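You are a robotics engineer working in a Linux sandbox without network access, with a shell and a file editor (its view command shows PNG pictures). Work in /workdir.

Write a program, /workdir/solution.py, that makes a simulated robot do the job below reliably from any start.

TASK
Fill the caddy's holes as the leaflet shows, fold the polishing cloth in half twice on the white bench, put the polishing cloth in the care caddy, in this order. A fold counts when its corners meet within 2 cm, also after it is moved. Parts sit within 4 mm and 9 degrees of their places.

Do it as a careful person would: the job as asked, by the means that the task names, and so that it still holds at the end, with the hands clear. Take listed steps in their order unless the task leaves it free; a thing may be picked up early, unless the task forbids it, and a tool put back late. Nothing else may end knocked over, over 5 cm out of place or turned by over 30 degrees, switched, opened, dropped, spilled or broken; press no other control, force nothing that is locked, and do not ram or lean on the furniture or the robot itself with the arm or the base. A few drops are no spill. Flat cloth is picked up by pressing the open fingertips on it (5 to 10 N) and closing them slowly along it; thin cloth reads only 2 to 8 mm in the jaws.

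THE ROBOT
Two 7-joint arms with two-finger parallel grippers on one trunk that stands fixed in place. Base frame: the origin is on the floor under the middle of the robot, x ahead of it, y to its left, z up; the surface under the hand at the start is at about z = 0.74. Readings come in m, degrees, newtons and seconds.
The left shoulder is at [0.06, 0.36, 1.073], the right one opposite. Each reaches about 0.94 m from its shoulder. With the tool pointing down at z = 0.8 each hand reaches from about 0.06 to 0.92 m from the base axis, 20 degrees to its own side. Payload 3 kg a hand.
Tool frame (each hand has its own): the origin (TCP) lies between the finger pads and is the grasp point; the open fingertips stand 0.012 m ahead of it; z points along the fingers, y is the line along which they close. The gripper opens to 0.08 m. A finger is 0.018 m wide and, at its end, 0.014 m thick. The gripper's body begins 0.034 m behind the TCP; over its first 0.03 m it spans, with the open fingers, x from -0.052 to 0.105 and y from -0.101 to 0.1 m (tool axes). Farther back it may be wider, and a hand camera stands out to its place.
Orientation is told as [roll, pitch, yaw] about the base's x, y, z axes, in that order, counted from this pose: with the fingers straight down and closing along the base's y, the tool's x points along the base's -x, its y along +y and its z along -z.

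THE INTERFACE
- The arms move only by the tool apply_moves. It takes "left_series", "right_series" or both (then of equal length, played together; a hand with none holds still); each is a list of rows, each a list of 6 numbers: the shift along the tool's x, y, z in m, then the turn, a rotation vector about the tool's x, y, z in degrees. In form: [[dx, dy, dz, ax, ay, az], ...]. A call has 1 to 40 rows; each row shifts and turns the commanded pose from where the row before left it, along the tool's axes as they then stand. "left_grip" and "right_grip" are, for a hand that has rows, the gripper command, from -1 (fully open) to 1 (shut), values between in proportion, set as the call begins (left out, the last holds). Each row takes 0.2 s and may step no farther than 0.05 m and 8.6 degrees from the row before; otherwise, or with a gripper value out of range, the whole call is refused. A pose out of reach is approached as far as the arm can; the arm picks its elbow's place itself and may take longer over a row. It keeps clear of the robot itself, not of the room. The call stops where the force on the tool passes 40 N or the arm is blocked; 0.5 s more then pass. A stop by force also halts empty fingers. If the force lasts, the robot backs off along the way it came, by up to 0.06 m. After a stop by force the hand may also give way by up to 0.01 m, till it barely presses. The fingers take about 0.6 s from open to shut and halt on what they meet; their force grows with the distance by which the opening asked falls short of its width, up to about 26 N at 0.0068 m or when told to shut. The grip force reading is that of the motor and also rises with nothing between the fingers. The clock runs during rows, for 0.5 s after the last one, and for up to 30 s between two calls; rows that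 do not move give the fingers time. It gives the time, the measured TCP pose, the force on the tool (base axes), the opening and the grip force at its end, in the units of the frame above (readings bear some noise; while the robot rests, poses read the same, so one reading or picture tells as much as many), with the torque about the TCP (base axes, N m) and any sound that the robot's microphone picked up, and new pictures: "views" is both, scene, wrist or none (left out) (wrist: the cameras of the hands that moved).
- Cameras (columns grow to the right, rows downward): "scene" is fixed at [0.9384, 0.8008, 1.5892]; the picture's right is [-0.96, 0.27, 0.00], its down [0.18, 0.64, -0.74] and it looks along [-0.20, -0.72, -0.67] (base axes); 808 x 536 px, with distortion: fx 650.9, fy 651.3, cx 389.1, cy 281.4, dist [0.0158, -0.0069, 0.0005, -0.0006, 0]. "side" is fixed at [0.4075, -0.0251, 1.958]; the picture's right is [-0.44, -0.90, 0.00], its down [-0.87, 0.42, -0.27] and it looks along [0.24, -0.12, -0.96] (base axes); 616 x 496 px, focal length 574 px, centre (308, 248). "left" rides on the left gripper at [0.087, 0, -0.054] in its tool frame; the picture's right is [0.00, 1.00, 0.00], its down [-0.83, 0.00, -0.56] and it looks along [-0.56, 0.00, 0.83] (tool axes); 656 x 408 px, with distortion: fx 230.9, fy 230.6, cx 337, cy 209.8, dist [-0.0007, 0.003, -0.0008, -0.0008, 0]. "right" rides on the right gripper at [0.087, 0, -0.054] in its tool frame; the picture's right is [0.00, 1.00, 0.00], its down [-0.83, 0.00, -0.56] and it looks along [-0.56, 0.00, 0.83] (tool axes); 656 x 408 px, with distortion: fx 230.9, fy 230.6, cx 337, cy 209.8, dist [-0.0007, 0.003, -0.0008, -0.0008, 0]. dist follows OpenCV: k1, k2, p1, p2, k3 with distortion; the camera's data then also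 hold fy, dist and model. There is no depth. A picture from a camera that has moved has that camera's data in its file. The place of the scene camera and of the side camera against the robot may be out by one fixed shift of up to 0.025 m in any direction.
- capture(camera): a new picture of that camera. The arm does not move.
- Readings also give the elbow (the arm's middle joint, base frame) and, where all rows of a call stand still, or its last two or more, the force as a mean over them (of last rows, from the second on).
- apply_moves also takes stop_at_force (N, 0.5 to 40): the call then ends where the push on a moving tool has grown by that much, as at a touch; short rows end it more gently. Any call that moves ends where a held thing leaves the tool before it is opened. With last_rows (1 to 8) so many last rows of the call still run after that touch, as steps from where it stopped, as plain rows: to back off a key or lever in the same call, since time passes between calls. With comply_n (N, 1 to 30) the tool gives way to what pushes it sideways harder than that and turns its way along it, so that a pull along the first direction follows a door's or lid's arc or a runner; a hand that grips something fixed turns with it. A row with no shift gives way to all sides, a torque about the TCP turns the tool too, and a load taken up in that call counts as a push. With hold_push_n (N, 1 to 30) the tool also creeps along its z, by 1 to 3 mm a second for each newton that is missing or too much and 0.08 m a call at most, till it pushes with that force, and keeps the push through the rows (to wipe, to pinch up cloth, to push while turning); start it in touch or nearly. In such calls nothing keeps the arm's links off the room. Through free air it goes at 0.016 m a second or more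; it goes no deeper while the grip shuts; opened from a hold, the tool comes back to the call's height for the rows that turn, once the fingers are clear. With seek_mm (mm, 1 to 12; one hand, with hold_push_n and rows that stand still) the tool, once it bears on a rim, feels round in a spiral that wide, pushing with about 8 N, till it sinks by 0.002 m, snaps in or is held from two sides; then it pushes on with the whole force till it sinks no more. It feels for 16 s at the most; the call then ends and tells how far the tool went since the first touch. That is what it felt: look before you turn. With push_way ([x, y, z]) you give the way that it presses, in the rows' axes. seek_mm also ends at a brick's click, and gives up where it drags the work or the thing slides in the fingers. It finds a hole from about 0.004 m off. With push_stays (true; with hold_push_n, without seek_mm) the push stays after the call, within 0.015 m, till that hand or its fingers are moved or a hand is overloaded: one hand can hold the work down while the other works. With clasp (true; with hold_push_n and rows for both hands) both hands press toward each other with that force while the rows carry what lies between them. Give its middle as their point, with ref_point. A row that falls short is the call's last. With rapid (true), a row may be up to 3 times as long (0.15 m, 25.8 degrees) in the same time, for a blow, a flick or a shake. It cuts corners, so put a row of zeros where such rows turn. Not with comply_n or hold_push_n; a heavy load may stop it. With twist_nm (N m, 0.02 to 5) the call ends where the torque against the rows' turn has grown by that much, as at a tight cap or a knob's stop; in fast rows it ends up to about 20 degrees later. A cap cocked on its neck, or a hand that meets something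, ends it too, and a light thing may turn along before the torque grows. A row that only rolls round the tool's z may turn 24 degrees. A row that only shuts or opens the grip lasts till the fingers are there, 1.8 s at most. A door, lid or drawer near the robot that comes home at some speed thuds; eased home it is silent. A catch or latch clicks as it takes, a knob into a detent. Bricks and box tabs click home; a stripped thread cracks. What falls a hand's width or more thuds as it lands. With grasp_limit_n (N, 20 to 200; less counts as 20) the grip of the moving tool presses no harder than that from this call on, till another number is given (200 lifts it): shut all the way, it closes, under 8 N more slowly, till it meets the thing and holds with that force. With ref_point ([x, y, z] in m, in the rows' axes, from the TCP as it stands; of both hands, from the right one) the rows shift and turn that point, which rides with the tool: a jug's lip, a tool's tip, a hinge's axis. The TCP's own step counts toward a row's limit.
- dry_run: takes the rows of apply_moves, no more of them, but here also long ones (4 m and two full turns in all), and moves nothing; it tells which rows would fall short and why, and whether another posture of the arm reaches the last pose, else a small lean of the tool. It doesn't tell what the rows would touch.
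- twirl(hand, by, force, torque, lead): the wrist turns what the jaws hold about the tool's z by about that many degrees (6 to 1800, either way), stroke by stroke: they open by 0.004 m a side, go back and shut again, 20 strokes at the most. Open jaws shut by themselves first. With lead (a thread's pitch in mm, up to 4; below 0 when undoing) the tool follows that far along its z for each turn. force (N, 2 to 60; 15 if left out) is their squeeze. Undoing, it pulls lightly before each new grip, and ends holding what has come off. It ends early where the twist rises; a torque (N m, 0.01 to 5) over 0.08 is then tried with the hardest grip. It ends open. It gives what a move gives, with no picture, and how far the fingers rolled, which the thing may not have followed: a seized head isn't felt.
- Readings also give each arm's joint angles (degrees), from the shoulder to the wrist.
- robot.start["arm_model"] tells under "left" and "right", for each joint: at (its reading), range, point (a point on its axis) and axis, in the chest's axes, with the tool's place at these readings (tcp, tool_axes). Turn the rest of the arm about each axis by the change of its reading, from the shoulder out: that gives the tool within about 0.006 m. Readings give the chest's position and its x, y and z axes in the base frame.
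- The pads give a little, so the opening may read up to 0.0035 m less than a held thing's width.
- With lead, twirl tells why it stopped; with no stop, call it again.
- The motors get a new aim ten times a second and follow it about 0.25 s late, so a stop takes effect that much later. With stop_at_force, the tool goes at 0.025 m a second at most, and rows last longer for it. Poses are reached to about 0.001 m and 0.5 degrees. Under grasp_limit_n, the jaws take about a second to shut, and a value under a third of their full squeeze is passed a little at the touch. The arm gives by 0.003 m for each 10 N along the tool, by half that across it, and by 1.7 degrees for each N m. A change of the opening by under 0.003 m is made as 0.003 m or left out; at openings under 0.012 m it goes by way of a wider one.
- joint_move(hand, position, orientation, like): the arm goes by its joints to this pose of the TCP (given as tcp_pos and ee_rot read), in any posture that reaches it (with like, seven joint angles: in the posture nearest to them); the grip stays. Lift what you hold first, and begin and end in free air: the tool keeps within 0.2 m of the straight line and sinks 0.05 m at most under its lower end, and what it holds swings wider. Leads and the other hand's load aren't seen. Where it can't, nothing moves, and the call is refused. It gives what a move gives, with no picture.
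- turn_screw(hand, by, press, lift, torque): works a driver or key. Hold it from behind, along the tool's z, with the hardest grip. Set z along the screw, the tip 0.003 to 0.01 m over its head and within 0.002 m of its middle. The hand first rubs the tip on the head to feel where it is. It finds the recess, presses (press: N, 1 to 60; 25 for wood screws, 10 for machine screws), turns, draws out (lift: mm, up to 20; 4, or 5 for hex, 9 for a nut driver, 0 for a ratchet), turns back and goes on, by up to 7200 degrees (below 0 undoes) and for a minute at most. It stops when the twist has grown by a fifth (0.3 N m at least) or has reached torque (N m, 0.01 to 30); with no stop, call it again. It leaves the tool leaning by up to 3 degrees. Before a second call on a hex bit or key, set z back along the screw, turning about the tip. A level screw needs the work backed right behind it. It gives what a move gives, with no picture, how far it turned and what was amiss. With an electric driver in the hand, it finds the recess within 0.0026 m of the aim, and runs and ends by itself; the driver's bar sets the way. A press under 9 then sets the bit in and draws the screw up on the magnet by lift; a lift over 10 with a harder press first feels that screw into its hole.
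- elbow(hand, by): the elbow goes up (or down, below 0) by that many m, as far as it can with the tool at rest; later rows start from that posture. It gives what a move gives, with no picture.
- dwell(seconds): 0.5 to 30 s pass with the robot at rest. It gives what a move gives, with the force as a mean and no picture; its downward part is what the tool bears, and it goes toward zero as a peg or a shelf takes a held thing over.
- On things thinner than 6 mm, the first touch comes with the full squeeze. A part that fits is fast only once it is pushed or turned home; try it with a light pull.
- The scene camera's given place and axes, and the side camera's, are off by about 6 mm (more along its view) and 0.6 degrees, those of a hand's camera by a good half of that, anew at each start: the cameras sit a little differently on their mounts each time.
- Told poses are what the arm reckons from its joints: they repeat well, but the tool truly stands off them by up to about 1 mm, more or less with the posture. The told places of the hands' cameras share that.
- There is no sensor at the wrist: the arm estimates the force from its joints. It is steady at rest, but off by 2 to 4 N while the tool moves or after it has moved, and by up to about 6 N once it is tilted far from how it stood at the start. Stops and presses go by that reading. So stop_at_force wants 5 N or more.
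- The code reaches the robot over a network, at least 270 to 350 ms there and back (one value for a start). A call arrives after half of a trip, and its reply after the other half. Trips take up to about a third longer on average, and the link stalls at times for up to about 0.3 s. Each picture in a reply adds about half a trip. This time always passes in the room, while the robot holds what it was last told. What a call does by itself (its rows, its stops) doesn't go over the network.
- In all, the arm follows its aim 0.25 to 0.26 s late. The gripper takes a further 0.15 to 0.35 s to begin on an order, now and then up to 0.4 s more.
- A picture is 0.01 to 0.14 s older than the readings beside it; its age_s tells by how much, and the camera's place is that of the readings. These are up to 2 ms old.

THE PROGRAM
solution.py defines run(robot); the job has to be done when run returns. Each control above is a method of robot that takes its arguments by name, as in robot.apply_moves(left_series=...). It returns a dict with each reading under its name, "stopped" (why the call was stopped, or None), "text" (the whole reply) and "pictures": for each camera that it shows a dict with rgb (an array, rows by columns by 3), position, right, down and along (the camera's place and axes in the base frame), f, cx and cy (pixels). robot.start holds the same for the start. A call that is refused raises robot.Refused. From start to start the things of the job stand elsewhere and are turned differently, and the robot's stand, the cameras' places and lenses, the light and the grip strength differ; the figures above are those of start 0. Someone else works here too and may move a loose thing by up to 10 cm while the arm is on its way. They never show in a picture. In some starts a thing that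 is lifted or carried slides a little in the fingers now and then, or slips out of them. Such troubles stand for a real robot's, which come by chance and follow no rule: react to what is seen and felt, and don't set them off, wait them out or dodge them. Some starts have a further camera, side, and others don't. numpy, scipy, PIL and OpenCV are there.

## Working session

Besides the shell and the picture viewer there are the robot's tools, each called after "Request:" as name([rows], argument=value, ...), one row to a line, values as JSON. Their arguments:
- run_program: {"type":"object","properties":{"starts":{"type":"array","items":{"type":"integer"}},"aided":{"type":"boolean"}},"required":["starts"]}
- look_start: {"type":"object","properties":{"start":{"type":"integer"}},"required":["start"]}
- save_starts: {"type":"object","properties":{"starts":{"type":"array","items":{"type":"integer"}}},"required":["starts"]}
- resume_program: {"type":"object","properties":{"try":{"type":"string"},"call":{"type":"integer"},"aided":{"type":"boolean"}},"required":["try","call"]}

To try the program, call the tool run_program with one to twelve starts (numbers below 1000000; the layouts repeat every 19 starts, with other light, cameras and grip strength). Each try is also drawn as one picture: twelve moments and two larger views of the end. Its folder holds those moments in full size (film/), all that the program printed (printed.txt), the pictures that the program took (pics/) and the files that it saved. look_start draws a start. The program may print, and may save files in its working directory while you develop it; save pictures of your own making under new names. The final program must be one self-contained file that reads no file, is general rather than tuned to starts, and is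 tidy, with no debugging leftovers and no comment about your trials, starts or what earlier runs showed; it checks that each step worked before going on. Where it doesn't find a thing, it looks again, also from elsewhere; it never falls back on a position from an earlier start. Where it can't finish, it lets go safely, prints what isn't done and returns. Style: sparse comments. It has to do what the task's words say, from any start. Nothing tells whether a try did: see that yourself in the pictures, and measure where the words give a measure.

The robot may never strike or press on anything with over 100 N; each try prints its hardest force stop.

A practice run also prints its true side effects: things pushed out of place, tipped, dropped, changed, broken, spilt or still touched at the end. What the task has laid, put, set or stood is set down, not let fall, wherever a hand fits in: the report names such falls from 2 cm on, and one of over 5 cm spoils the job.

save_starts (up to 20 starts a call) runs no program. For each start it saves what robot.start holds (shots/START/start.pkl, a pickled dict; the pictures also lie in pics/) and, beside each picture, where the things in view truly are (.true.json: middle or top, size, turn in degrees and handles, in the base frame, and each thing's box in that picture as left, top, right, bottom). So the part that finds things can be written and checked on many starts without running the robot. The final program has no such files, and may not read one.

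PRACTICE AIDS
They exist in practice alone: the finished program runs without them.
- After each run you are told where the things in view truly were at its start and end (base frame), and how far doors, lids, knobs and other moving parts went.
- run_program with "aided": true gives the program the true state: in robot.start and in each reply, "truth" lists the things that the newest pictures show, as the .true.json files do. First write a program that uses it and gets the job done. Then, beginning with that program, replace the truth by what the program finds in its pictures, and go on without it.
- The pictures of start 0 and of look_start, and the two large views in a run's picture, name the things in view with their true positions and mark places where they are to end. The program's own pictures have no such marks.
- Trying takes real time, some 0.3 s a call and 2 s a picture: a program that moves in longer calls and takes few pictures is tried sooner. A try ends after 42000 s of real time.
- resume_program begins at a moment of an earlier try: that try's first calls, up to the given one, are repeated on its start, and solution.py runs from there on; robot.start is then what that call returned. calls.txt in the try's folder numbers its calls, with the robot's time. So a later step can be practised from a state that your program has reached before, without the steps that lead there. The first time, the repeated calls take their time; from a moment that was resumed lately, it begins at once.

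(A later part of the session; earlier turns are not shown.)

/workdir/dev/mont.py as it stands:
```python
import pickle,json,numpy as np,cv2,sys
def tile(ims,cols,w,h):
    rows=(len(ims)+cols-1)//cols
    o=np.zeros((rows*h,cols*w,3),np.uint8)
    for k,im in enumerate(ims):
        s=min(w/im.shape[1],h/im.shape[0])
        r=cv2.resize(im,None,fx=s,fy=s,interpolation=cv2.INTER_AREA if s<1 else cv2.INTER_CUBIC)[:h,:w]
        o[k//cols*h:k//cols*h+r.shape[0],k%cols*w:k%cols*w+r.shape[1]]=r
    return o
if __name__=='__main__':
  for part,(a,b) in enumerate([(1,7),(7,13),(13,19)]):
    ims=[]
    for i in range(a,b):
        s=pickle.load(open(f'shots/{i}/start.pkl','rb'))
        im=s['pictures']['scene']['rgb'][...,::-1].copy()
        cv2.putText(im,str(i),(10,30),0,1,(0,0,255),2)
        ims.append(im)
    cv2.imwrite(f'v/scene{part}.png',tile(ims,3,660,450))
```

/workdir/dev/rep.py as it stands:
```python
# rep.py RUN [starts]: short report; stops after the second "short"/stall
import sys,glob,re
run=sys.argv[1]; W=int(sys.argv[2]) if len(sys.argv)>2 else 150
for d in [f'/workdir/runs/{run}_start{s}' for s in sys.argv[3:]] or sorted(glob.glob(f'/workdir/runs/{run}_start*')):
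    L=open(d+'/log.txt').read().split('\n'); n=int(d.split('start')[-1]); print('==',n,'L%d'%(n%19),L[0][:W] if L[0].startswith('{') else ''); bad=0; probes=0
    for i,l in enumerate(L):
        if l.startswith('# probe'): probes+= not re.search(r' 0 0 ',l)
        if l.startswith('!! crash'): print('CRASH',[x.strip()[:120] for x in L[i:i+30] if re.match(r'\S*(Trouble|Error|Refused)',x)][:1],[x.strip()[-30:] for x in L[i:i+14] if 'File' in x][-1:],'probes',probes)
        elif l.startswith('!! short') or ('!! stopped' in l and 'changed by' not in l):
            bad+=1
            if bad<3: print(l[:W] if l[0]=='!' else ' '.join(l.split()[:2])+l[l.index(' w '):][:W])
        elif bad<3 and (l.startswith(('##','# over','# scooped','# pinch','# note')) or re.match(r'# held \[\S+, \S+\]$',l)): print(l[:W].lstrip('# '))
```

Request:
run_program(starts=[762,763,766,768,770,771,772,773,775,776,777,778], aided=true)

```text
start 762: the program ran to its end; ended at 519 s after 198 calls; force stops 1, the hardest at 40 N; side effects: none; picture: runs/026_start762/film.png
truly, at the start (base frame, m): care caddy middle [0.567, -0.26, 0.758], turned -89.0 degrees; polish bottle middle [0.743, -0.12, 0.798], turned 4.0 degrees; oil bottle middle [0.77, -0.23, 0.791], turned -113.0 degrees; yellow wax crayon middle [0.679, -0.069, 0.776], turned 134.0 degrees; touch-up marker middle [0.481, -0.066, 0.794], turned -85.0 degrees; red wax crayon middle [0.474, -0.003, 0.776], turned -168.0 degrees; stencil brush middle [0.565, -0.058, 0.797], turned -85.0 degrees; polishing cloth middle [0.579, 0.198, 0.74], its own corners [[0.429, 0.361, 0.741], [0.417, 0.059, 0.741], [0.72, 0.041, 0.741], [0.732, 0.343, 0.741]], 100% lying open; white bench top [0.71, -0.015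, 0.74], turned -90.0 degrees; care caddy top [0.537, -0.26, 0.746], turned -89.0 degrees; marker holder middle [0.502, -0.064, 0.75], turned -85.0 degrees
truly, at the end (base frame, m): care caddy middle [0.567, -0.259, 0.758], turned -89.0 degrees; polish bottle middle [0.667, -0.16, 0.806], turned -16.0 degrees; oil bottle middle [0.67, -0.213, 0.799], turned -60.0 degrees; yellow wax crayon middle [0.671, -0.368, 0.784], turned 139.0 degrees; touch-up marker middle [0.668, -0.256, 0.796], turned -61.0 degrees; red wax crayon middle [0.67, -0.329, 0.784], turned 165.0 degrees; stencil brush middle [0.669, -0.292, 0.799], turned -59.0 degrees; polishing cloth middle [0.525, -0.25, 0.75], its own corners [[0.601, -0.173, 0.747], [0.601, -0.18, 0.748], [0.591, -0.181, 0.75], [0.6, -0.191, 0.747]], 25% lying open; white bench top [0.71, -0.015, 0.74], turned -90.0 degrees; care caddy top [0.537, -0.26, 0.746], turned -89.0 degrees; leg foot middle [0.75, 0.62, 0.773], turned -90.0 degrees; leg foot middle [0.75, 0.71, 0.773], turned -90.0 degrees

start 763: the program ran to its end; ended at 427 s after 152 calls; force stops 0; side effects: none; picture: runs/026_start763/film.png
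truly, at the start (base frame, m): care caddy middle [0.673, -0.27, 0.758], turned -90.0 degrees; polish bottle middle [0.735, -0.087, 0.798], turned 60.0 degrees; oil bottle middle [0.805, -0.095, 0.791], turned 52.0 degrees; yellow wax crayon middle [0.765, 0.021, 0.776], turned -28.0 degrees; touch-up marker middle [0.569, -0.063, 0.794], turned -78.0 degrees; red wax crayon middle [0.45, 0.027, 0.776], turned -152.0 degrees; stencil brush middle [0.652, -0.046, 0.797], turned -78.0 degrees; polishing cloth middle [0.628, 0.252, 0.74], its own corners [[0.484, 0.421, 0.741], [0.461, 0.119, 0.741], [0.763, 0.09, 0.741], [0.786, 0.391, 0.741]], 100% lying open; white bench top [0.76, 0.035, 0.74], turned -90.0 degrees; care caddy top [0.643, -0.27, 0.746], turned -90.0 degrees; marker holder middle [0.59, -0.059, 0.75], turned -78.0 degrees
truly, at the end (base frame, m): care caddy middle [0.673, -0.27, 0.758], turned -90.0 degrees; polish bottle middle [0.774, -0.171, 0.806], turned 33.0 degrees; oil bottle middle [0.774, -0.225, 0.799], turned 174.0 degrees; yellow wax crayon middle [0.774, -0.376, 0.784], turned -18.0 degrees; touch-up marker middle [0.775, -0.267, 0.796], turned -50.0 degrees; red wax crayon middle [0.774, -0.338, 0.784], turned -155.0 degrees; stencil brush middle [0.775, -0.303, 0.799], turned -51.0 degrees; polishing cloth middle [0.64, -0.266, 0.749], its own corners [[0.699, -0.177, 0.747], [0.704, -0.185, 0.749], [0.698, -0.191, 0.75], [0.703, -0.191, 0.747]], 27% lying open; white bench top [0.76, 0.035, 0.74], turned -90.0 degrees; care caddy top [0.643, -0.27, 0.746], turned -90.0 degrees; leg foot middle [0.8, 0.67, 0.773], turned -90.0 degrees

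start 766: the program ran to its end; ended at 445 s after 168 calls; force stops 0; side effects: none; picture: runs/026_start766/film.png
truly, at the start (base frame, m): care caddy middle [0.621, -0.385, 0.758], turned -177.0 degrees; polish bottle middle [0.683, -0.168, 0.798], turned 58.0 degrees; oil bottle middle [0.779, -0.141, 0.791], turned 28.0 degrees; yellow wax crayon middle [0.446, -0.258, 0.776], turned -115.0 degrees; touch-up marker middle [0.495, -0.168, 0.794], turned -100.0 degrees; red wax crayon middle [0.795, -0.281, 0.776], turned 128.0 degrees; stencil brush middle [0.578, -0.182, 0.797], turned -100.0 degrees; polishing cloth middle [0.634, 0.094, 0.74], its own corners [[0.47, 0.243, 0.741], [0.485, -0.059, 0.741], [0.789, -0.049, 0.741], [0.773, 0.252, 0.741]], 100% lying open; white bench top [0.76, -0.115, 0.74], turned -90.0 degrees; care caddy top [0.62, -0.356, 0.746], turned -177.0 degrees; marker holder middle [0.516, -0.171, 0.75], turned -100.0 degrees
truly, at the end (base frame, m): care caddy middle [0.622, -0.385, 0.758], turned -177.0 degrees; polish bottle middle [0.725, -0.483, 0.806], turned 31.0 degrees; oil bottle middle [0.669, -0.485, 0.799], turned 49.0 degrees; yellow wax crayon middle [0.518, -0.494, 0.784], turned -86.0 degrees; touch-up marker middle [0.628, -0.488, 0.796], turned -76.0 degrees; red wax crayon middle [0.557, -0.492, 0.784], turned -143.0 degrees; stencil brush middle [0.594, -0.491, 0.799], turned -74.0 degrees; polishing cloth middle [0.631, -0.365, 0.754], its own corners [[0.532, -0.303, 0.747], [0.701, -0.407, 0.764], [0.553, -0.292, 0.747], [0.537, -0.316, 0.747]], 29% lying open; white bench top [0.76, -0.115, 0.74], turned -90.0 degrees; care caddy top [0.62, -0.356, 0.746], turned -177.0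 degrees; leg foot middle [0.8, 0.52, 0.773], turned -90.0 degrees; leg foot middle [0.8, 0.61, 0.773], turned -90.0 degrees; leg tube middle [0.75, 0.692, 0.784], turned -90.0 degrees; marker holder middle [0.516, -0.171, 0.75], turned -100.0 degrees

start 768: the program ran to its end; ended at 729 s after 276 calls; force stops 0; side effects: none; picture: runs/026_start768/film.png
truly, at the start (base frame, m): care caddy middle [0.611, -0.185, 0.758], turned -104.0 degrees; polish bottle middle [0.784, 0.058, 0.798], turned -114.0 degrees; oil bottle middle [0.702, 0.076, 0.791], turned -169.0 degrees; yellow wax crayon middle [0.445, 0.161, 0.776], turned 165.0 degrees; touch-up marker middle [0.566, 0.012, 0.794], turned -86.0 degrees; red wax crayon middle [0.518, 0.066, 0.776], turned 115.0 degrees; stencil brush middle [0.649, 0.017, 0.797], turned -86.0 degrees; polishing cloth middle [0.645, 0.283, 0.74], its own corners [[0.485, 0.436, 0.741], [0.492, 0.134, 0.741], [0.796, 0.136, 0.741], [0.788, 0.438, 0.741]], 100% lying open; white bench top [0.76, 0.085, 0.74], turned -90.0 degrees; care caddy top [0.582, -0.178, 0.746], turned -104.0 degrees; marker holder middle [0.587, 0.013, 0.75], turned -86.0 degrees
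truly, at the end (base frame, m): care caddy middle [0.611, -0.185, 0.758], turned -103.0 degrees; polish bottle middle [0.734, -0.112, 0.806], turned -144.0 degrees; oil bottle middle [0.721, -0.166, 0.799], turned 166.0 degrees; yellow wax crayon middle [0.685, -0.314, 0.784], turned -175.0 degrees; touch-up marker middle [0.71, -0.206, 0.796], turned -59.0 degrees; red wax crayon middle [0.693, -0.278, 0.784], turned 85.0 degrees; stencil brush middle [0.702, -0.242, 0.799], turned -67.0 degrees; polishing cloth middle [0.46, 0.186, 0.744], its own corners [[0.394, 0.27, 0.728], [0.395, 0.269, 0.74], [0.405, 0.26, 0.744], [0.419, 0.247, 0.74]], 26% lying open; white bench top [0.76, 0.085, 0.74], turned -90.0 degrees; care caddy top [0.582, -0.178, 0.746], turned -103.0 degrees
Stopped: the folded cloth could not be gripped. Not done: put the cloth in the caddy.

start 770: the program ran to its end; ended at 420 s after 152 calls; force stops 0; side effects: none; picture: runs/026_start770/film.png
truly, at the start (base frame, m): care caddy middle [0.532, -0.333, 0.758], turned -84.0 degrees; polish bottle middle [0.748, -0.243, 0.798], turned -166.0 degrees; oil bottle middle [0.597, -0.123, 0.791], turned 7.0 degrees; yellow wax crayon middle [0.667, -0.088, 0.776], turned -113.0 degrees; touch-up marker middle [0.444, -0.118, 0.794], turned -108.0 degrees; red wax crayon middle [0.746, -0.127, 0.776], turned -141.0 degrees; stencil brush middle [0.524, -0.144, 0.797], turned -108.0 degrees; polishing cloth middle [0.576, 0.099, 0.74], its own corners [[0.41, 0.246, 0.741], [0.429, -0.056, 0.741], [0.732, -0.043, 0.741], [0.713, 0.259, 0.741]], 100% lying open; white bench top [0.71, -0.065, 0.74], turned -90.0 degrees; care caddy top [0.503, -0.337, 0.746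], turned -84.0 degrees; marker holder middle [0.464, -0.124, 0.75], turned -108.0 degrees
truly, at the end (base frame, m): care caddy middle [0.532, -0.333, 0.758], turned -84.0 degrees; polish bottle middle [0.624, -0.223, 0.806], turned 168.0 degrees; oil bottle middle [0.629, -0.279, 0.799], turned -19.0 degrees; yellow wax crayon middle [0.646, -0.429, 0.784], turned -51.0 degrees; touch-up marker middle [0.634, -0.32, 0.796], turned -126.0 degrees; red wax crayon middle [0.642, -0.391, 0.784], turned -134.0 degrees; stencil brush middle [0.638, -0.355, 0.799], turned -112.0 degrees; polishing cloth middle [0.502, -0.334, 0.749], its own corners [[0.556, -0.239, 0.747], [0.556, -0.249, 0.749], [0.551, -0.251, 0.75], [0.55, -0.25, 0.747]], 27% lying open; white bench top [0.71, -0.065, 0.74], turned -90.0 degrees; care caddy top [0.503, -0.337, 0.746], turned -84.0 degrees; leg foot middle [0.75, 0.57, 0.773], turned -90.0 degrees; leg foot middle [0.75, 0.66, 0.773], turned -90.0 degrees; leg tube middle [0.7, 0.742, 0.784], turned -90.0 degrees; foot holder middle [0.795, 0.615, 0.751], turned -90.0 degrees; leg foot middle [0.84, 0.57, 0.773], turned -90.0 degrees

start 771: the program ran to its end; ended at 304 s after 110 calls; force stops 0; side effects: none; picture: runs/026_start771/film.png
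truly, at the start (base frame, m): care caddy middle [0.601, -0.304, 0.758], turned 61.0 degrees; polish bottle middle [0.65, -0.036, 0.798], turned 97.0 degrees; oil bottle middle [0.759, -0.04, 0.791], turned 121.0 degrees; yellow wax crayon middle [0.749, 0.025, 0.776], turned -169.0 degrees; touch-up marker middle [0.447, -0.071, 0.794], turned -91.0 degrees; red wax crayon middle [0.592, -0.094, 0.776], turned -167.0 degrees; stencil brush middle [0.531, -0.073, 0.797], turned -91.0 degrees; polishing cloth middle [0.576, 0.149, 0.74], its own corners [[0.41, 0.296, 0.741], [0.429, -0.006, 0.741], [0.732, 0.007, 0.741], [0.713, 0.309, 0.741]], 100% lying open; white bench top [0.71, -0.015, 0.74], turned -90.0 degrees; care caddy top [0.627, -0.318, 0.746], turned 61.0 degrees; marker holder middle [0.468, -0.072, 0.75], turned -91.0 degrees; care kit leaflet middle [0.918, -0.076, 0.873], turned -90.0 degrees
truly, at the end (base frame, m): care caddy middle [0.601, -0.304, 0.758], turned 61.0 degrees; polish bottle middle [0.463, -0.34, 0.806], turned 71.0 degrees; oil bottle middle [0.49, -0.291, 0.799], turned 66.0 degrees; yellow wax crayon middle [0.565, -0.159, 0.784], turned 114.0 degrees; touch-up marker middle [0.51, -0.257, 0.796], turned -65.0 degrees; red wax crayon middle [0.545, -0.193, 0.784], turned -156.0 degrees; stencil brush middle [0.528, -0.225, 0.799], turned -67.0 degrees; polishing cloth middle [0.491, 0.056, 0.742], its own corners [[0.658, 0.116, 0.741], [0.358, 0.135, 0.741], [0.334, 0.117, 0.732], [0.633, 0.127, 0.741]], 52% lying open; white bench top [0.71, -0.015, 0.74], turned -90.0 degrees; care caddy top [0.627, -0.318, 0.746], turned 61.0 degrees; leg foot middle [0.75, 0.62, 0.773], turned -90.0 degrees; leg foot middle [0.75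, 0.71, 0.773], turned -90.0 degrees
Stopped: the first fold did not come out even. Not done: fold the cloth a second time; put the cloth in the caddy.

start 772: the program ran to its end; ended at 295 s after 107 calls; force stops 0; side effects: none; picture: runs/026_start772/film.png
truly, at the start (base frame, m): care caddy middle [0.47, -0.315, 0.758], turned -92.0 degrees; polish bottle middle [0.659, -0.123, 0.798], turned 7.0 degrees; oil bottle middle [0.596, -0.126, 0.791], turned -52.0 degrees; yellow wax crayon middle [0.331, -0.103, 0.776], turned 123.0 degrees; touch-up marker middle [0.438, -0.139, 0.794], turned -86.0 degrees; red wax crayon middle [0.39, -0.075, 0.776], turned -10.0 degrees; stencil brush middle [0.522, -0.133, 0.797], turned -86.0 degrees; polishing cloth middle [0.502, 0.105, 0.74], its own corners [[0.347, 0.263, 0.741], [0.344, -0.039, 0.741], [0.648, -0.047, 0.741], [0.65, 0.255, 0.741]], 100% lying open; white bench top [0.66, -0.065, 0.74], turned -90.0 degrees; care caddy top [0.441, -0.314, 0.746], turned -92.0 degrees; marker holder middle [0.459, -0.137, 0.75], turned -86.0 degrees; care kit leaflet middle [0.86, -0.178, 0.873], turned -80.0 degrees
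truly, at the end (base frame, m): care caddy middle [0.47, -0.315, 0.758], turned -92.0 degrees; polish bottle middle [0.576, -0.219, 0.806], turned -19.0 degrees; oil bottle middle [0.575, -0.273, 0.799], turned -66.0 degrees; yellow wax crayon middle [0.569, -0.426, 0.784], turned 72.0 degrees; touch-up marker middle [0.572, -0.316, 0.796], turned -62.0 degrees; red wax crayon middle [0.57, -0.388, 0.784], turned -64.0 degrees; stencil brush middle [0.571, -0.354, 0.799], turned -80.0 degrees; polishing cloth middle [0.453, 0.012, 0.742], its own corners [[0.617, 0.064, 0.741], [0.317, 0.09, 0.742], [0.3, 0.084, 0.741], [0.6, 0.073, 0.741]], 50% lying open; white bench top [0.66, -0.065, 0.74], turned -90.0 degrees; care caddy top [0.441, -0.314, 0.746], turned -92.0 degrees; leg foot middle [0.7, 0.57, 0.773], turned -90.0 degrees; leg foot middle [0.7, 0.66, 0.773], turned -90.0 degrees; leg foot middle [0.79, 0.57, 0.773], turned -90.0 degrees; foot holder middle [0.745, 0.615, 0.751], turned -90.0 degrees; leg foot middle [0.79, 0.66, 0.773], turned -90.0 degrees
Stopped: the first fold did not come out even. Not done: fold the cloth a second time; put the cloth in the caddy.

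start 773: the program ran to its end; ended at 425 s after 152 calls; force stops 0; side effects: none; picture: runs/026_start773/film.png
truly, at the start (base frame, m): care caddy middle [0.63, -0.242, 0.758], turned -93.0 degrees; polish bottle middle [0.787, -0.046, 0.798], turned -41.0 degrees; oil bottle middle [0.858, -0.123, 0.791], turned -174.0 degrees; yellow wax crayon middle [0.681, 0.02, 0.776], turned -178.0 degrees; touch-up marker middle [0.619, -0.036, 0.794], turned -99.0 degrees; red wax crayon middle [0.511, -0.043, 0.776], turned 3.0 degrees; stencil brush middle [0.702, -0.049, 0.797], turned -99.0 degrees; polishing cloth middle [0.669, 0.25, 0.74], its own corners [[0.543, 0.432, 0.741], [0.489, 0.135, 0.741], [0.787, 0.075, 0.741], [0.84, 0.372, 0.741]], 100% lying open; white bench top [0.81, 0.035, 0.74], turned -90.0 degrees; care caddy top [0.601, -0.24, 0.746], turned -93.0 degrees; marker holder middle [0.64, -0.04, 0.75], turned -99.0 degrees
truly, at the end (base frame, m): care caddy middle [0.63, -0.242, 0.758], turned -93.0 degrees; polish bottle middle [0.737, -0.147, 0.806], turned -67.0 degrees; oil bottle middle [0.735, -0.203, 0.799], turned -147.0 degrees; yellow wax crayon middle [0.728, -0.354, 0.784], turned -148.0 degrees; touch-up marker middle [0.732, -0.244, 0.796], turned -69.0 degrees; red wax crayon middle [0.729, -0.316, 0.784], turned -18.0 degrees; stencil brush middle [0.731, -0.281, 0.799], turned -77.0 degrees; polishing cloth middle [0.61, -0.247, 0.749], its own corners [[0.537, -0.322, 0.747], [0.535, -0.317, 0.749], [0.541, -0.315, 0.75], [0.539, -0.309, 0.747]], 26% lying open; white bench top [0.81, 0.035, 0.74], turned -90.0 degrees; care caddy top [0.601, -0.24, 0.746], turned -93.0 degrees

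start 775: the program ran to its end; ended at 299 s after 106 calls; force stops 0; side effects: none; picture: runs/026_start775/film.png
truly, at the start (base frame, m): care caddy middle [0.543, -0.198, 0.758], turned -91.0 degrees; polish bottle middle [0.727, -0.121, 0.798], turned 41.0 degrees; oil bottle middle [0.698, 0.069, 0.791], turned -158.0 degrees; yellow wax crayon middle [0.565, 0.069, 0.776], turned 110.0 degrees; touch-up marker middle [0.552, -0.02, 0.794], turned -94.0 degrees; red wax crayon middle [0.462, 0.052, 0.776], turned 53.0 degrees; stencil brush middle [0.636, -0.026, 0.797], turned -94.0 degrees; polishing cloth middle [0.576, 0.249, 0.74], its own corners [[0.41, 0.396, 0.741], [0.429, 0.094, 0.741], [0.732, 0.107, 0.741], [0.714, 0.409, 0.741]], 100% lying open; white bench top [0.71, 0.085, 0.74], turned -90.0 degrees; care caddy top [0.513, -0.198, 0.746], turned -91.0 degrees; marker holder middle [0.573, -0.022, 0.75], turned -94.0 degrees; care kit leaflet middle [0.899, 0.011, 0.873], turned -89.0 degrees
truly, at the end (base frame, m): care caddy middle [0.543, -0.198, 0.758], turned -91.0 degrees; polish bottle middle [0.647, -0.1, 0.806], turned 15.0 degrees; oil bottle middle [0.647, -0.155, 0.799], turned -103.0 degrees; yellow wax crayon middle [0.643, -0.307, 0.784], turned 134.0 degrees; touch-up marker middle [0.644, -0.197, 0.796], turned -22.0 degrees; red wax crayon middle [0.645, -0.271, 0.784], turned -3.0 degrees; stencil brush middle [0.645, -0.233, 0.799], turned 118.0 degrees; polishing cloth middle [0.501, 0.111, 0.742], its own corners [[0.667, 0.169, 0.741], [0.367, 0.191, 0.741], [0.342, 0.173, 0.737], [0.643, 0.181, 0.741]], 53% lying open; white bench top [0.71, 0.085, 0.74], turned -90.0 degrees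; care caddy top [0.513, -0.198, 0.746], turned -91.0 degrees; leg foot middle [0.75, 0.72, 0.773], turned -90.0 degrees
Stopped: the first fold did not come out even. Not done: fold the cloth a second time; put the cloth in the caddy.

start 776: the program ran to its end; ended at 533 s after 197 calls; force stops 0; side effects: none; picture: runs/026_start776/film.png
truly, at the start (base frame, m): care caddy middle [0.69, -0.203, 0.758], turned 99.0 degrees; polish bottle middle [0.804, 0.055, 0.798], turned 53.0 degrees; oil bottle middle [0.88, 0.03, 0.791], turned -42.0 degrees; yellow wax crayon middle [0.777, -0.018, 0.776], turned 133.0 degrees; touch-up marker middle [0.6, 0.017, 0.794], turned -75.0 degrees; red wax crayon middle [0.738, 0.076, 0.776], turned 124.0 degrees; stencil brush middle [0.682, 0.038, 0.797], turned -75.0 degrees; polishing cloth middle [0.726, 0.249, 0.74], its own corners [[0.56, 0.396, 0.741], [0.579, 0.094, 0.741], [0.882, 0.107, 0.741], [0.863, 0.409, 0.741]], 100% lying open; white bench top [0.86, 0.085, 0.74], turned -90.0 degrees; care caddy top [0.719, -0.199, 0.746], turned 99.0 degrees; marker holder middle [0.621, 0.022, 0.75], turned -75.0 degrees
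truly, at the end (base frame, m): care caddy middle [0.69, -0.203, 0.758], turned 99.0 degrees; polish bottle middle [0.603, -0.316, 0.806], turned 68.0 degrees; oil bottle middle [0.595, -0.263, 0.799], turned -127.0 degrees; yellow wax crayon middle [0.571, -0.113, 0.784], turned -7.0 degrees; touch-up marker middle [0.589, -0.22, 0.796], turned -105.0 degrees; red wax crayon middle [0.577, -0.15, 0.784], turned 83.0 degrees; stencil brush middle [0.582, -0.187, 0.799], turned -90.0 degrees; polishing cloth middle [0.711, -0.195, 0.751], its own corners [[0.777, -0.107, 0.747], [0.776, -0.116, 0.748], [0.767, -0.119, 0.75], [0.77, -0.13, 0.747]], 27% lying open; white bench top [0.86, 0.085, 0.74], turned -90.0 degrees; care caddy top [0.719, -0.199, 0.746], turned 99.0 degrees

start 777: the program ran to its end; ended at 406 s after 150 calls; force stops 0; side effects: none; picture: runs/026_start777/film.png
truly, at the start (base frame, m): care caddy middle [0.549, -0.25, 0.758], turned -171.0 degrees; polish bottle middle [0.754, -0.079, 0.798], turned 81.0 degrees; oil bottle middle [0.726, 0.022, 0.791], turned -164.0 degrees; yellow wax crayon middle [0.4, -0.05, 0.776], turned -149.0 degrees; touch-up marker middle [0.518, 0.018, 0.794], turned -93.0 degrees; red wax crayon middle [0.658, -0.06, 0.776], turned 20.0 degrees; stencil brush middle [0.602, 0.013, 0.797], turned -93.0 degrees; polishing cloth middle [0.577, 0.24, 0.74], its own corners [[0.419, 0.395, 0.741], [0.422, 0.093, 0.741], [0.726, 0.091, 0.741], [0.722, 0.392, 0.741]], 100% lying open; white bench top [0.71, 0.035, 0.74], turned -90.0 degrees; care caddy top [0.544, -0.221, 0.746], turned -171.0 degrees; marker holder middle [0.539, 0.017, 0.75], turned -93.0 degrees; care kit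 leaflet middle [0.911, 0.058, 0.873], turned -92.0 degrees
truly, at the end (base frame, m): care caddy middle [0.549, -0.25, 0.758], turned -171.0 degrees; polish bottle middle [0.664, -0.335, 0.806], turned 51.0 degrees; oil bottle middle [0.61, -0.344, 0.799], turned -150.0 degrees; yellow wax crayon middle [0.459, -0.368, 0.784], turned -131.0 degrees; touch-up marker middle [0.567, -0.35, 0.796], turned -70.0 degrees; red wax crayon middle [0.496, -0.361, 0.784], turned -66.0 degrees; stencil brush middle [0.532, -0.356, 0.799], turned -69.0 degrees; polishing cloth middle [0.533, -0.224, 0.749], its own corners [[0.449, -0.16, 0.747], [0.451, -0.168, 0.75], [0.454, -0.169, 0.751], [0.457, -0.172, 0.747]], 27% lying open; white bench top [0.71, 0.035, 0.74], turned -90.0 degrees; care caddy top [0.544, -0.221, 0.746], turned -171.0 degrees; leg foot middle [0.75, 0.67, 0.773], turned -90.0 degrees

start 778: the program ran to its end; ended at 308 s after 110 calls; force stops 0; side effects: none; picture: runs/026_start778/film.png
truly, at the start (base frame, m): care caddy middle [0.736, -0.353, 0.758], turned -176.0 degrees; polish bottle middle [0.884, -0.129, 0.798], turned 94.0 degrees; oil bottle middle [0.794, -0.152, 0.791], turned 64.0 degrees; yellow wax crayon middle [0.565, -0.243, 0.776], turned -90.0 degrees; touch-up marker middle [0.623, -0.159, 0.794], turned -91.0 degrees; red wax crayon middle [0.591, -0.109, 0.776], turned 42.0 degrees; stencil brush middle [0.707, -0.161, 0.797], turned -91.0 degrees; polishing cloth middle [0.751, 0.087, 0.74], its own corners [[0.582, 0.23, 0.741], [0.607, -0.071, 0.741], [0.91, -0.051, 0.741], [0.885, 0.25, 0.741]], 100% lying open; white bench top [0.86, -0.115, 0.74], turned -90.0 degrees; care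 caddy top [0.734, -0.324, 0.746], turned -176.0 degrees; marker holder middle [0.644, -0.159, 0.75], turned -91.0 degrees
truly, at the end (base frame, m): care caddy middle [0.736, -0.353, 0.758], turned -176.0 degrees; polish bottle middle [0.844, -0.448, 0.806], turned 72.0 degrees; oil bottle middle [0.788, -0.453, 0.799], turned 92.0 degrees; yellow wax crayon middle [0.637, -0.464, 0.784], turned -80.0 degrees; touch-up marker middle [0.746, -0.455, 0.796], turned -109.0 degrees; red wax crayon middle [0.674, -0.461, 0.784], turned 98.0 degrees; stencil brush middle [0.71, -0.457, 0.799], turned -69.0 degrees; polishing cloth middle [0.65, 0.105, 0.743], its own corners [[0.817, 0.158, 0.741], [0.518, 0.197, 0.742], [0.514, 0.193, 0.741], [0.805, 0.118, 0.741]], 47% lying open; white bench top [0.86, -0.115, 0.74], turned -90.0 degrees; care caddy top [0.734, -0.324, 0.746], turned -176.0 degrees
Stopped: the first fold did not come out even. Not done: fold the cloth a second time; put the cloth in the caddy.
```

```bash
cd /workdir; python dev/rep.py 026 170 | cut -c1-190
```

```text
== 762 L2 {}
in r w 0.0235 68.5 J [18, 32, 0, 107, 0, 42, 15] !! stopped in row 12 (right hand): the force on the tool passed its limit at 40 N (the readings are from after the stop); the
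flat [[-1,-2],[-1,-1],[-1,0],[1,0]]
held [1.8, 2.0]
strip near [[3,2,0],[-1,-6,-1]] far [[1,0,-1],[-4,-15,-1]] over [7,11] seen [[-11,-152],[286,-144],[305,2]] 147
over [14.0, 14.0] skew 0.9 edge err 2.7
strip near [[1,1,0],[-2,-7,-6]] far [[1,1,-1],[-4,-15,-1]] over [14,17] seen [[-10,-153],[286,-143],[303,3]] 149
over [17.8, 17.8] skew 1.4 edge err 2.7
scooped [2.2, 2.2]
scooped [[292,21,-1],[5,15,24],[6,7,21],[288,5,-1]] 0.77 0.5 D 288
lifted 0.000 [[3,2,-1],[-185,-11,148],[-185,-19,146],[3,-18,-1]] 0.896 0.35 D 240
landed [[4,1,2],[-23,-3,28],[-24,-11,25],[4,-19,-1]] 0.774 0.25 D 43
square [[1,20,0],[1,17,2],[-8,12,3],[0,0,0]] 0.756 0.26 D 20
edge 19.5 skew -0.6 [[-23,48,-4],[-20,48,0],[-15,39,1],[-3,48,-1]] 0.756 0.28 D 20
scooped [2.9]
edge 19.3 skew -1.1 [[-23,47,-5],[-20,47,0],[-18,39,1],[-3,47,-2]] 0.756 0.27 D 20
scooped [2.9]
edge 20.8 skew -2.4 [[-23,46,-5],[-20,47,0],[-19,39,1],[-4,46,-2]] 0.756 0.27 D 19
scooped [2.9]
edge 21.1 skew -3.9 [[-23,46,-6],[-20,48,-1],[-19,39,1],[-4,46,-2]] 0.756 0.27 D 19
scooped [3.1]
scooped4 [[-8,45,18],[0,47,22],[6,39,25],[3,43,1]] 0.77 0.25 D 25
hung [[7,-4,312],[9,-18,313],[0,-25,314],[0,0,296]] 1.057 0.11 D 31
down [[6,-7,37],[5,-13,37],[-5,-22,38],[0,0,16]] 0.779 0.23 D 32
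END [-92.8, -67.8] [63.1, 90.1] 0 [[1,18,6],[1,11,7],[-9,10,9],[0,0,6]] 0.767 0.25 D 18
clock 518.7
== 763 L3 {'BIAS': -0.004}
flat [[1,-2],[0,0],[0,-1],[2,-1]]
held [2.1, 2.1]
strip near [[-1,1,-1],[-5,-8,-6]] far [[-2,1,-1],[-9,-8,-1]] over [15,19] seen [[-13,-151],[298,-151],[304,0]] 163
over [18.0, 19.0] skew 0.0 edge err 2.1
scooped [2.1, 2.1]
scooped [[283,23,-1],[5,14,25],[4,5,25],[285,10,-1]] 0.772 0.49 D 282
lifted 0.000 [[2,3,-1],[-177,-8,150],[-177,-17,151],[4,-11,-1]] 0.898 0.34 D 236
landed [[3,2,1],[-23,-3,29],[-23,-12,29],[5,-11,-1]] 0.779 0.26 D 42
square [[-2,14,0],[2,9,1],[-2,2,2],[0,0,0]] 0.76 0.26 D 14
edge 18.3 skew 0.9 [[-24,43,-2],[-19,48,-1],[-13,43,1],[-10,45,-2]] 0.76 0.28 D 14
scooped [3.4]
scooped4 [[-1,43,21],[0,47,21],[5,43,21],[0,43,5]] 0.767 0.26 D 17
hung [[2,-10,315],[4,-11,313],[-1,-13,310],[0,0,300]] 1.056 0.09 D 18
down [[3,-10,39],[5,-12,37],[1,-16,36],[0,0,18]] 0.78 0.25 D 24
END [-86.0, -84.0] [79.0, 86.0] 0 [[-4,14,6],[1,6,8],[-5,0,9],[0,0,6]] 0.766 0.27 D 15
clock 427.3
== 766 L6 {'BIAS': -0.004, 'SHORT': 0.011}
flat [[-2,-1],[-2,-2],[-1,-1],[0,0]]
held [2.0, 2.1]
strip near [[17,5,0],[-1,3,-6]] far [[1,2,-1],[-17,1,-1]] over [0,18] seen [[-10,-146],[297,-147],[316,-23]] 88
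over [17.0, 21.0] skew -2.2 edge err -0.3
scooped [2.3, 1.7]
scooped [[307,-5,-1],[13,19,6],[8,17,16],[289,-6,-1]] 0.767 0.5 D 300
lifted 0.000 [[2,4,-1],[-201,33,124],[-208,34,141],[-13,8,-1]] 0.892 0.36 D 255
landed [[-9,13,-1],[-111,-137,9],[-21,-1,20],[-25,13,-1]] 0.773 0.26 D 182
square [[15,0,0],[-88,-150,10],[23,-14,0],[0,0,0]] 0.766 0.28 D 182
edge 19.7 skew -3.3 [[-20,44,-4],[119,-70,7],[-12,50,-1],[-20,28,-7]] 0.764 0.28 D 180
scooped [2.7]
edge 18.6 skew -3.2 [[-19,45,-3],[119,-70,7],[-10,51,-1],[-19,26,-7]] 0.764 0.28 D 180
scooped [3.1]
scooped4 [[-2,45,13],[127,-71,4],[4,52,8],[2,26,13]] 0.764 0.27 D 174
hung [[-1,20,306],[40,-84,159],[3,25,299],[0,0,307]] 1.049 0.12 D 185
down [[-10,17,28],[143,-88,23],[-2,23,10],[0,0,29]] 0.782 0.27 D 186
END [-83.3, -94.8] [72.3, 83.7] -180 [[-5,13,6],[164,-91,23],[16,24,6],[0,0,6]] 0.781 0.29 D 199
clock 444.8
== 768 L8 {}
flat [[-2,0],[-2,-2],[2,-1],[1,-1]]
held [1.4, 2.0]
!! short hoist [([-0.8, -0.2, -4.4], 0), ([-1.5, -1.1, -5.2], 0)]
strip near [[-2,2,-1],[-10,-14,-6]] far [[2,2,-1],[-25,-33,-1]] over [14,22] seen [[-10,-151],[277,-142],[299,9]] 229
over [22.0, 17.0] skew 1.7 edge err 1.2
scooped [3.0, 2.0]
scooped [[281,35,-1],[5,13,24],[5,-2,23],[268,-7,-2]] 0.767 0.49 D 280
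lifted 0.000 [[3,4,-1],[-175,-23,149],[-176,-38,149],[-9,-39,-2]] 0.892 0.34 D 237
landed [[9,3,-1],[-29,-4,28],[-29,-19,28],[-5,-38,-1]] 0.771 0.26 D 53
square [[14,41,0],[7,35,2],[1,23,3],[0,0,-1]] 0.771 0.26 D 43
edge 21.7 skew -0.0 [[-23,49,-10],[-19,41,-3],[-7,36,2],[16,33,-2]] 0.77 0.27 D 43
scooped [2.6]
edge 22.3 skew -3.2 [[-21,49,-12],[-18,42,-3],[-7,36,2],[15,31,-2]] 0.771 0.26 D 41
scooped [2.6]
edge 23.6 skew -4.6 [[-22,48,-11],[-17,41,-3],[-7,35,1],[14,28,-2]] 0.771 0.27 D 42
scooped [2.6]
edge 23.6 skew -5.4 [[-22,49,-11],[-18,43,-3],[-8,36,1],[13,28,-2]] 0.771 0.27 D 42
scooped [2.8]
edge 24.1 skew -5.1 [[-21,48,-12],[-19,42,-3],[-9,34,2],[8,26,-1]] 0.772 0.27 D 38
scooped [2.6]
edge 21.9 skew -7.8 [[-16,47,-12],[-15,42,-3],[-5,34,3],[11,24,-2]] 0.772 0.26 D 37
scooped [2.6]
edge 22.0 skew -7.1 [[-16,42,-16],[-16,44,-3],[-6,36,2],[10,23,-2]] 0.771 0.26 D 35
scooped [2.8]
edge 20.9 skew -6.7 [[-17,45,-15],[-17,45,-3],[-6,36,2],[9,24,-2]] 0.771 0.26 D 36
scooped [2.6]
edge 20.2 skew -7.3 [[-17,44,-14],[-15,44,-2],[-5,35,2],[9,23,-2]] 0.77 0.26 D 36
scooped [2.8]
edge 21.0 skew -7.3 [[-17,44,-14],[-16,44,-2],[-6,35,2],[9,23,-2]] 0.77 0.26 D 36
scooped [2.8]
CRASH ['<run_path>.Trouble: the folded cloth could not be gripped'] ['py", line 1351, in take_square'] probes 0
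clock 728.5
== 770 L10 {'BIAS': -0.001, 'SHORT': 0.011}
flat [[0,-1],[-1,-1],[0,-2],[1,-2]]
held [1.9, 1.9]
strip near [[3,0,-1],[-3,-7,-6]] far [[1,2,-1],[-11,-5,-1]] over [10,16] seen [[-9,-154],[300,-150],[306,1]] 105
over [16.0, 15.0] skew 0.4 edge err 0.5
scooped [2.2, 2.2]
scooped [[300,18,-1],[8,11,20],[7,6,19],[288,11,-1]] 0.765 0.51 D 294
lifted 0.000 [[2,2,-1],[-194,-6,145],[-194,-11,145],[-7,-6,-1]] 0.89 0.35 D 245
landed [[2,2,-1],[-21,-6,24],[-21,-11,24],[-7,-6,-1]] 0.769 0.26 D 36
square [[9,8,1],[7,1,2],[4,-1,3],[0,0,0]] 0.759 0.27 D 12
edge 19.4 skew 0.4 [[-25,52,-5],[-19,50,-1],[-16,47,0],[-16,43,-7]] 0.758 0.27 D 13
scooped [3.4]
scooped4 [[-3,51,22],[4,49,22],[8,46,24],[-3,40,9]] 0.769 0.25 D 20
hung [[10,-9,314],[7,-16,310],[4,-18,310],[0,0,304]] 1.055 0.09 D 19
down [[12,-6,41],[11,-16,38],[8,-20,38],[0,0,26]] 0.782 0.25 D 25
END [-86.5, -81.9] [78.7, 86.9] 0 [[6,11,6],[6,1,8],[1,-1,9],[0,0,6]] 0.762 0.27 D 13
clock 419.6
== 771 L11 {'SHORT': 0.015}
flat [[-1,-2],[-1,-1],[-2,-1],[1,-2]]
held [2.4, 2.0]
strip near [[0,2,-1],[-24,-16,-10]] far [[2,8,-1],[-23,19,-1]] over [2,26] seen [[-25,-151],[278,-137],[298,-25]] 133
CRASH ['<run_path>.Trouble: the first fold did not come out even'] ['py", line 1292, in second_fold'] probes 0
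clock 303.6
== 772 L12 {'BIAS': -0.004, 'SHORT': 0.011}
flat [[-1,0],[-1,-1],[-1,-1],[1,0]]
held [1.8, 1.8]
strip near [[17,9,0],[0,3,-1]] far [[2,6,-1],[-15,15,-1]] over [-7,10] seen [[-2,-142],[298,-127],[315,-24]] 81
CRASH ['<run_path>.Trouble: the first fold did not come out even'] ['py", line 1292, in second_fold'] probes 0
clock 294.8
== 773 L13 {'BIAS': -0.001}
flat [[-1,-1],[-1,-1],[-1,-1],[1,-1]]
held [2.0, 2.2]
strip near [[4,1,-1],[-2,-5,-6]] far [[1,1,-1],[-9,-8,-1]] over [14,20] seen [[-13,-151],[302,-151],[306,-1]] 178
over [19.0, 21.0] skew -0.0 edge err 0.1
scooped [2.2, 2.2]
scooped [[294,17,-1],[6,13,22],[5,6,21],[286,8,-1]] 0.773 0.51 D 290
lifted 0.000 [[2,2,-1],[-187,-8,147],[-187,-14,147],[0,-13,-1]] 0.899 0.35 D 241
landed [[1,1,-1],[-24,-6,26],[-24,-12,26],[-2,-14,-1]] 0.778 0.26 D 39
square [[2,15,0],[3,10,2],[-2,6,3],[0,0,0]] 0.761 0.27 D 15
edge 19.9 skew -2.1 [[-22,47,-7],[-18,47,-2],[-15,41,0],[-8,45,-3]] 0.76 0.27 D 15
scooped [3.4]
scooped4 [[-5,46,20],[0,46,21],[3,41,22],[0,41,3]] 0.769 0.26 D 19
hung [[-9,11,314],[-7,29,314],[-4,30,310],[0,0,296]] 1.055 0.1 D 35
down [[-5,5,37],[-6,16,41],[7,39,36],[0,0,17]] 0.782 0.24 D 44
END [-87.7, -72.2] [67.3, 84.6] -180 [[-2,-13,6],[-4,-8,8],[2,-6,9],[0,0,6]] 0.768 0.26 D 13
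clock 424.4
== 775 L15 {'BIAS': -0.004}
flat [[1,-1],[-1,-1],[0,-1],[1,-1]]
held [1.9, 1.9]
strip near [[22,21,-1],[-3,3,-5]] far [[2,3,-1],[-22,15,-1]] over [-7,18] seen [[-4,-135],[292,-120],[320,-4]] 170
CRASH ['<run_path>.Trouble: the first fold did not come out even'] ['py", line 1292, in second_fold'] probes 0
clock 299.2
== 776 L16 {'BIAS': -0.001, 'SHORT': 0.011}
flat [[-2,-1],[-3,-2],[-3,-1],[-1,-2]]
flat [[-2,-1],[-2,-2],[-3,-1],[-1,-2]]
held [1.6, 2.0]
!! short hoist [([-0.8, -0.0, -4.7], 0), ([-1.6, -0.5, -5.9], 0)]
strip near [[2,2,-1],[-4,-6,-6]] far [[2,2,-1],[-9,-19,-1]] over [12,18] seen [[-6,-145],[277,-148],[303,2]] 245
over [18.0, 14.0] skew -0.0 edge err -0.6
scooped [2.2, 2.3]
scooped [[295,20,-1],[6,14,21],[6,6,21],[288,-1,-1]] 0.767 0.51 D 290
lifted 0.075 [[3,3,-1],[-202,-1,145],[-203,-9,146],[-7,-14,-1]] 0.891 0.36 D 253
landed [[0,2,-1],[-22,-3,25],[-22,-11,26],[-11,-14,-2]] 0.772 0.26 D 37
square [[11,17,0],[11,10,2],[7,6,3],[0,0,0]] 0.758 0.27 D 20
edge 20.6 skew 2.8 [[-23,51,-6],[-17,51,-1],[-14,47,1],[-7,40,-2]] 0.757 0.27 D 20
scooped [2.9]
edge 18.7 skew 1.7 [[-22,50,-4],[-15,49,0],[-13,45,2],[-5,39,-2]] 0.757 0.27 D 20
scooped [2.5]
edge 15.5 skew 0.2 [[-17,50,-3],[-10,49,0],[-9,44,2],[-2,38,-2]] 0.757 0.27 D 19
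edge 22.0 skew -0.0 [[-24,51,-8],[-17,50,-2],[-16,45,-1],[-9,40,-3]] 0.756 0.26 D 19
scooped [3.1]
scooped4 [[-3,51,22],[12,47,26],[18,41,28],[2,37,3]] 0.773 0.25 D 30
hung [[13,0,314],[10,-13,310],[6,-16,311],[0,0,299]] 1.056 0.09 D 21
down [[14,0,39],[12,-10,37],[8,-22,37],[0,0,15]] 0.781 0.23 D 32
END [-88.7, -75.4] [69.0, 78.4] -180 [[7,23,6],[6,14,7],[-3,11,9],[0,0,6]] 0.768 0.27 D 24
clock 533.1
== 777 L17 {'SHORT': 0.015}
flat [[-2,0],[0,1],[-1,1],[1,1]]
held [1.8, 1.8]
strip near [[10,6,-1],[-2,-1,-6]] far [[1,-1,-1],[-14,-9,-1]] over [3,15] seen [[-14,-143],[280,-147],[312,-9]] 222
over [15.0, 22.0] skew -1.2 edge err 2.1
scooped [2.1, 2.1]
scooped [[301,6,-1],[10,18,16],[7,11,22],[289,-2,-1]] 0.773 0.5 D 295
lifted 0.000 [[1,0,-1],[-195,5,135],[-196,-2,142],[-11,-8,-1]] 0.898 0.35 D 243
landed [[1,1,-1],[-24,1,17],[-24,-6,24],[-11,-8,-1]] 0.778 0.26 D 36
square [[12,9,0],[4,11,2],[4,8,3],[0,0,0]] 0.763 0.27 D 15
edge 20.1 skew 0.5 [[-21,53,-3],[-24,44,-1],[-21,44,0],[-13,40,-2]] 0.763 0.27 D 15
scooped [3.4]
scooped4 [[-3,53,18],[0,44,28],[6,45,30],[-1,38,6]] 0.775 0.25 D 26
hung [[14,19,307],[16,11,314],[24,10,313],[0,0,298]] 1.055 0.09 D 30
down [[15,23,30],[22,15,42],[31,15,41],[0,0,25]] 0.783 0.24 D 38
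END [-81.0, -65.6] [74.7, 88.7] -180 [[-8,12,6],[-6,4,9],[-3,3,10],[0,0,6]] 0.763 0.27 D 14
clock 406.2
== 778 L18 {'BIAS': -0.004, 'SHORT': 0.011}
flat [[0,-2],[0,-1],[1,-8],[1,-1]]
held [2.0, 2.0]
strip near [[4,0,0],[0,-4,-1]] far [[2,2,-1],[-10,-38,-1]] over [-8,-4] seen [[-25,-147],[279,-143],[301,-41]] 197
CRASH ['<run_path>.Trouble: the first fold did not come out even'] ['py", line 1292, in second_fold'] probes 0
clock 308.1
```

```bash
cd /workdir; python dev/tags.py v/s26.png 3 520 026 strip:right:0:130.20.560.388 762 763 766 768 770 771 772 773 775 776 777 778
```

```text
(no output)
```

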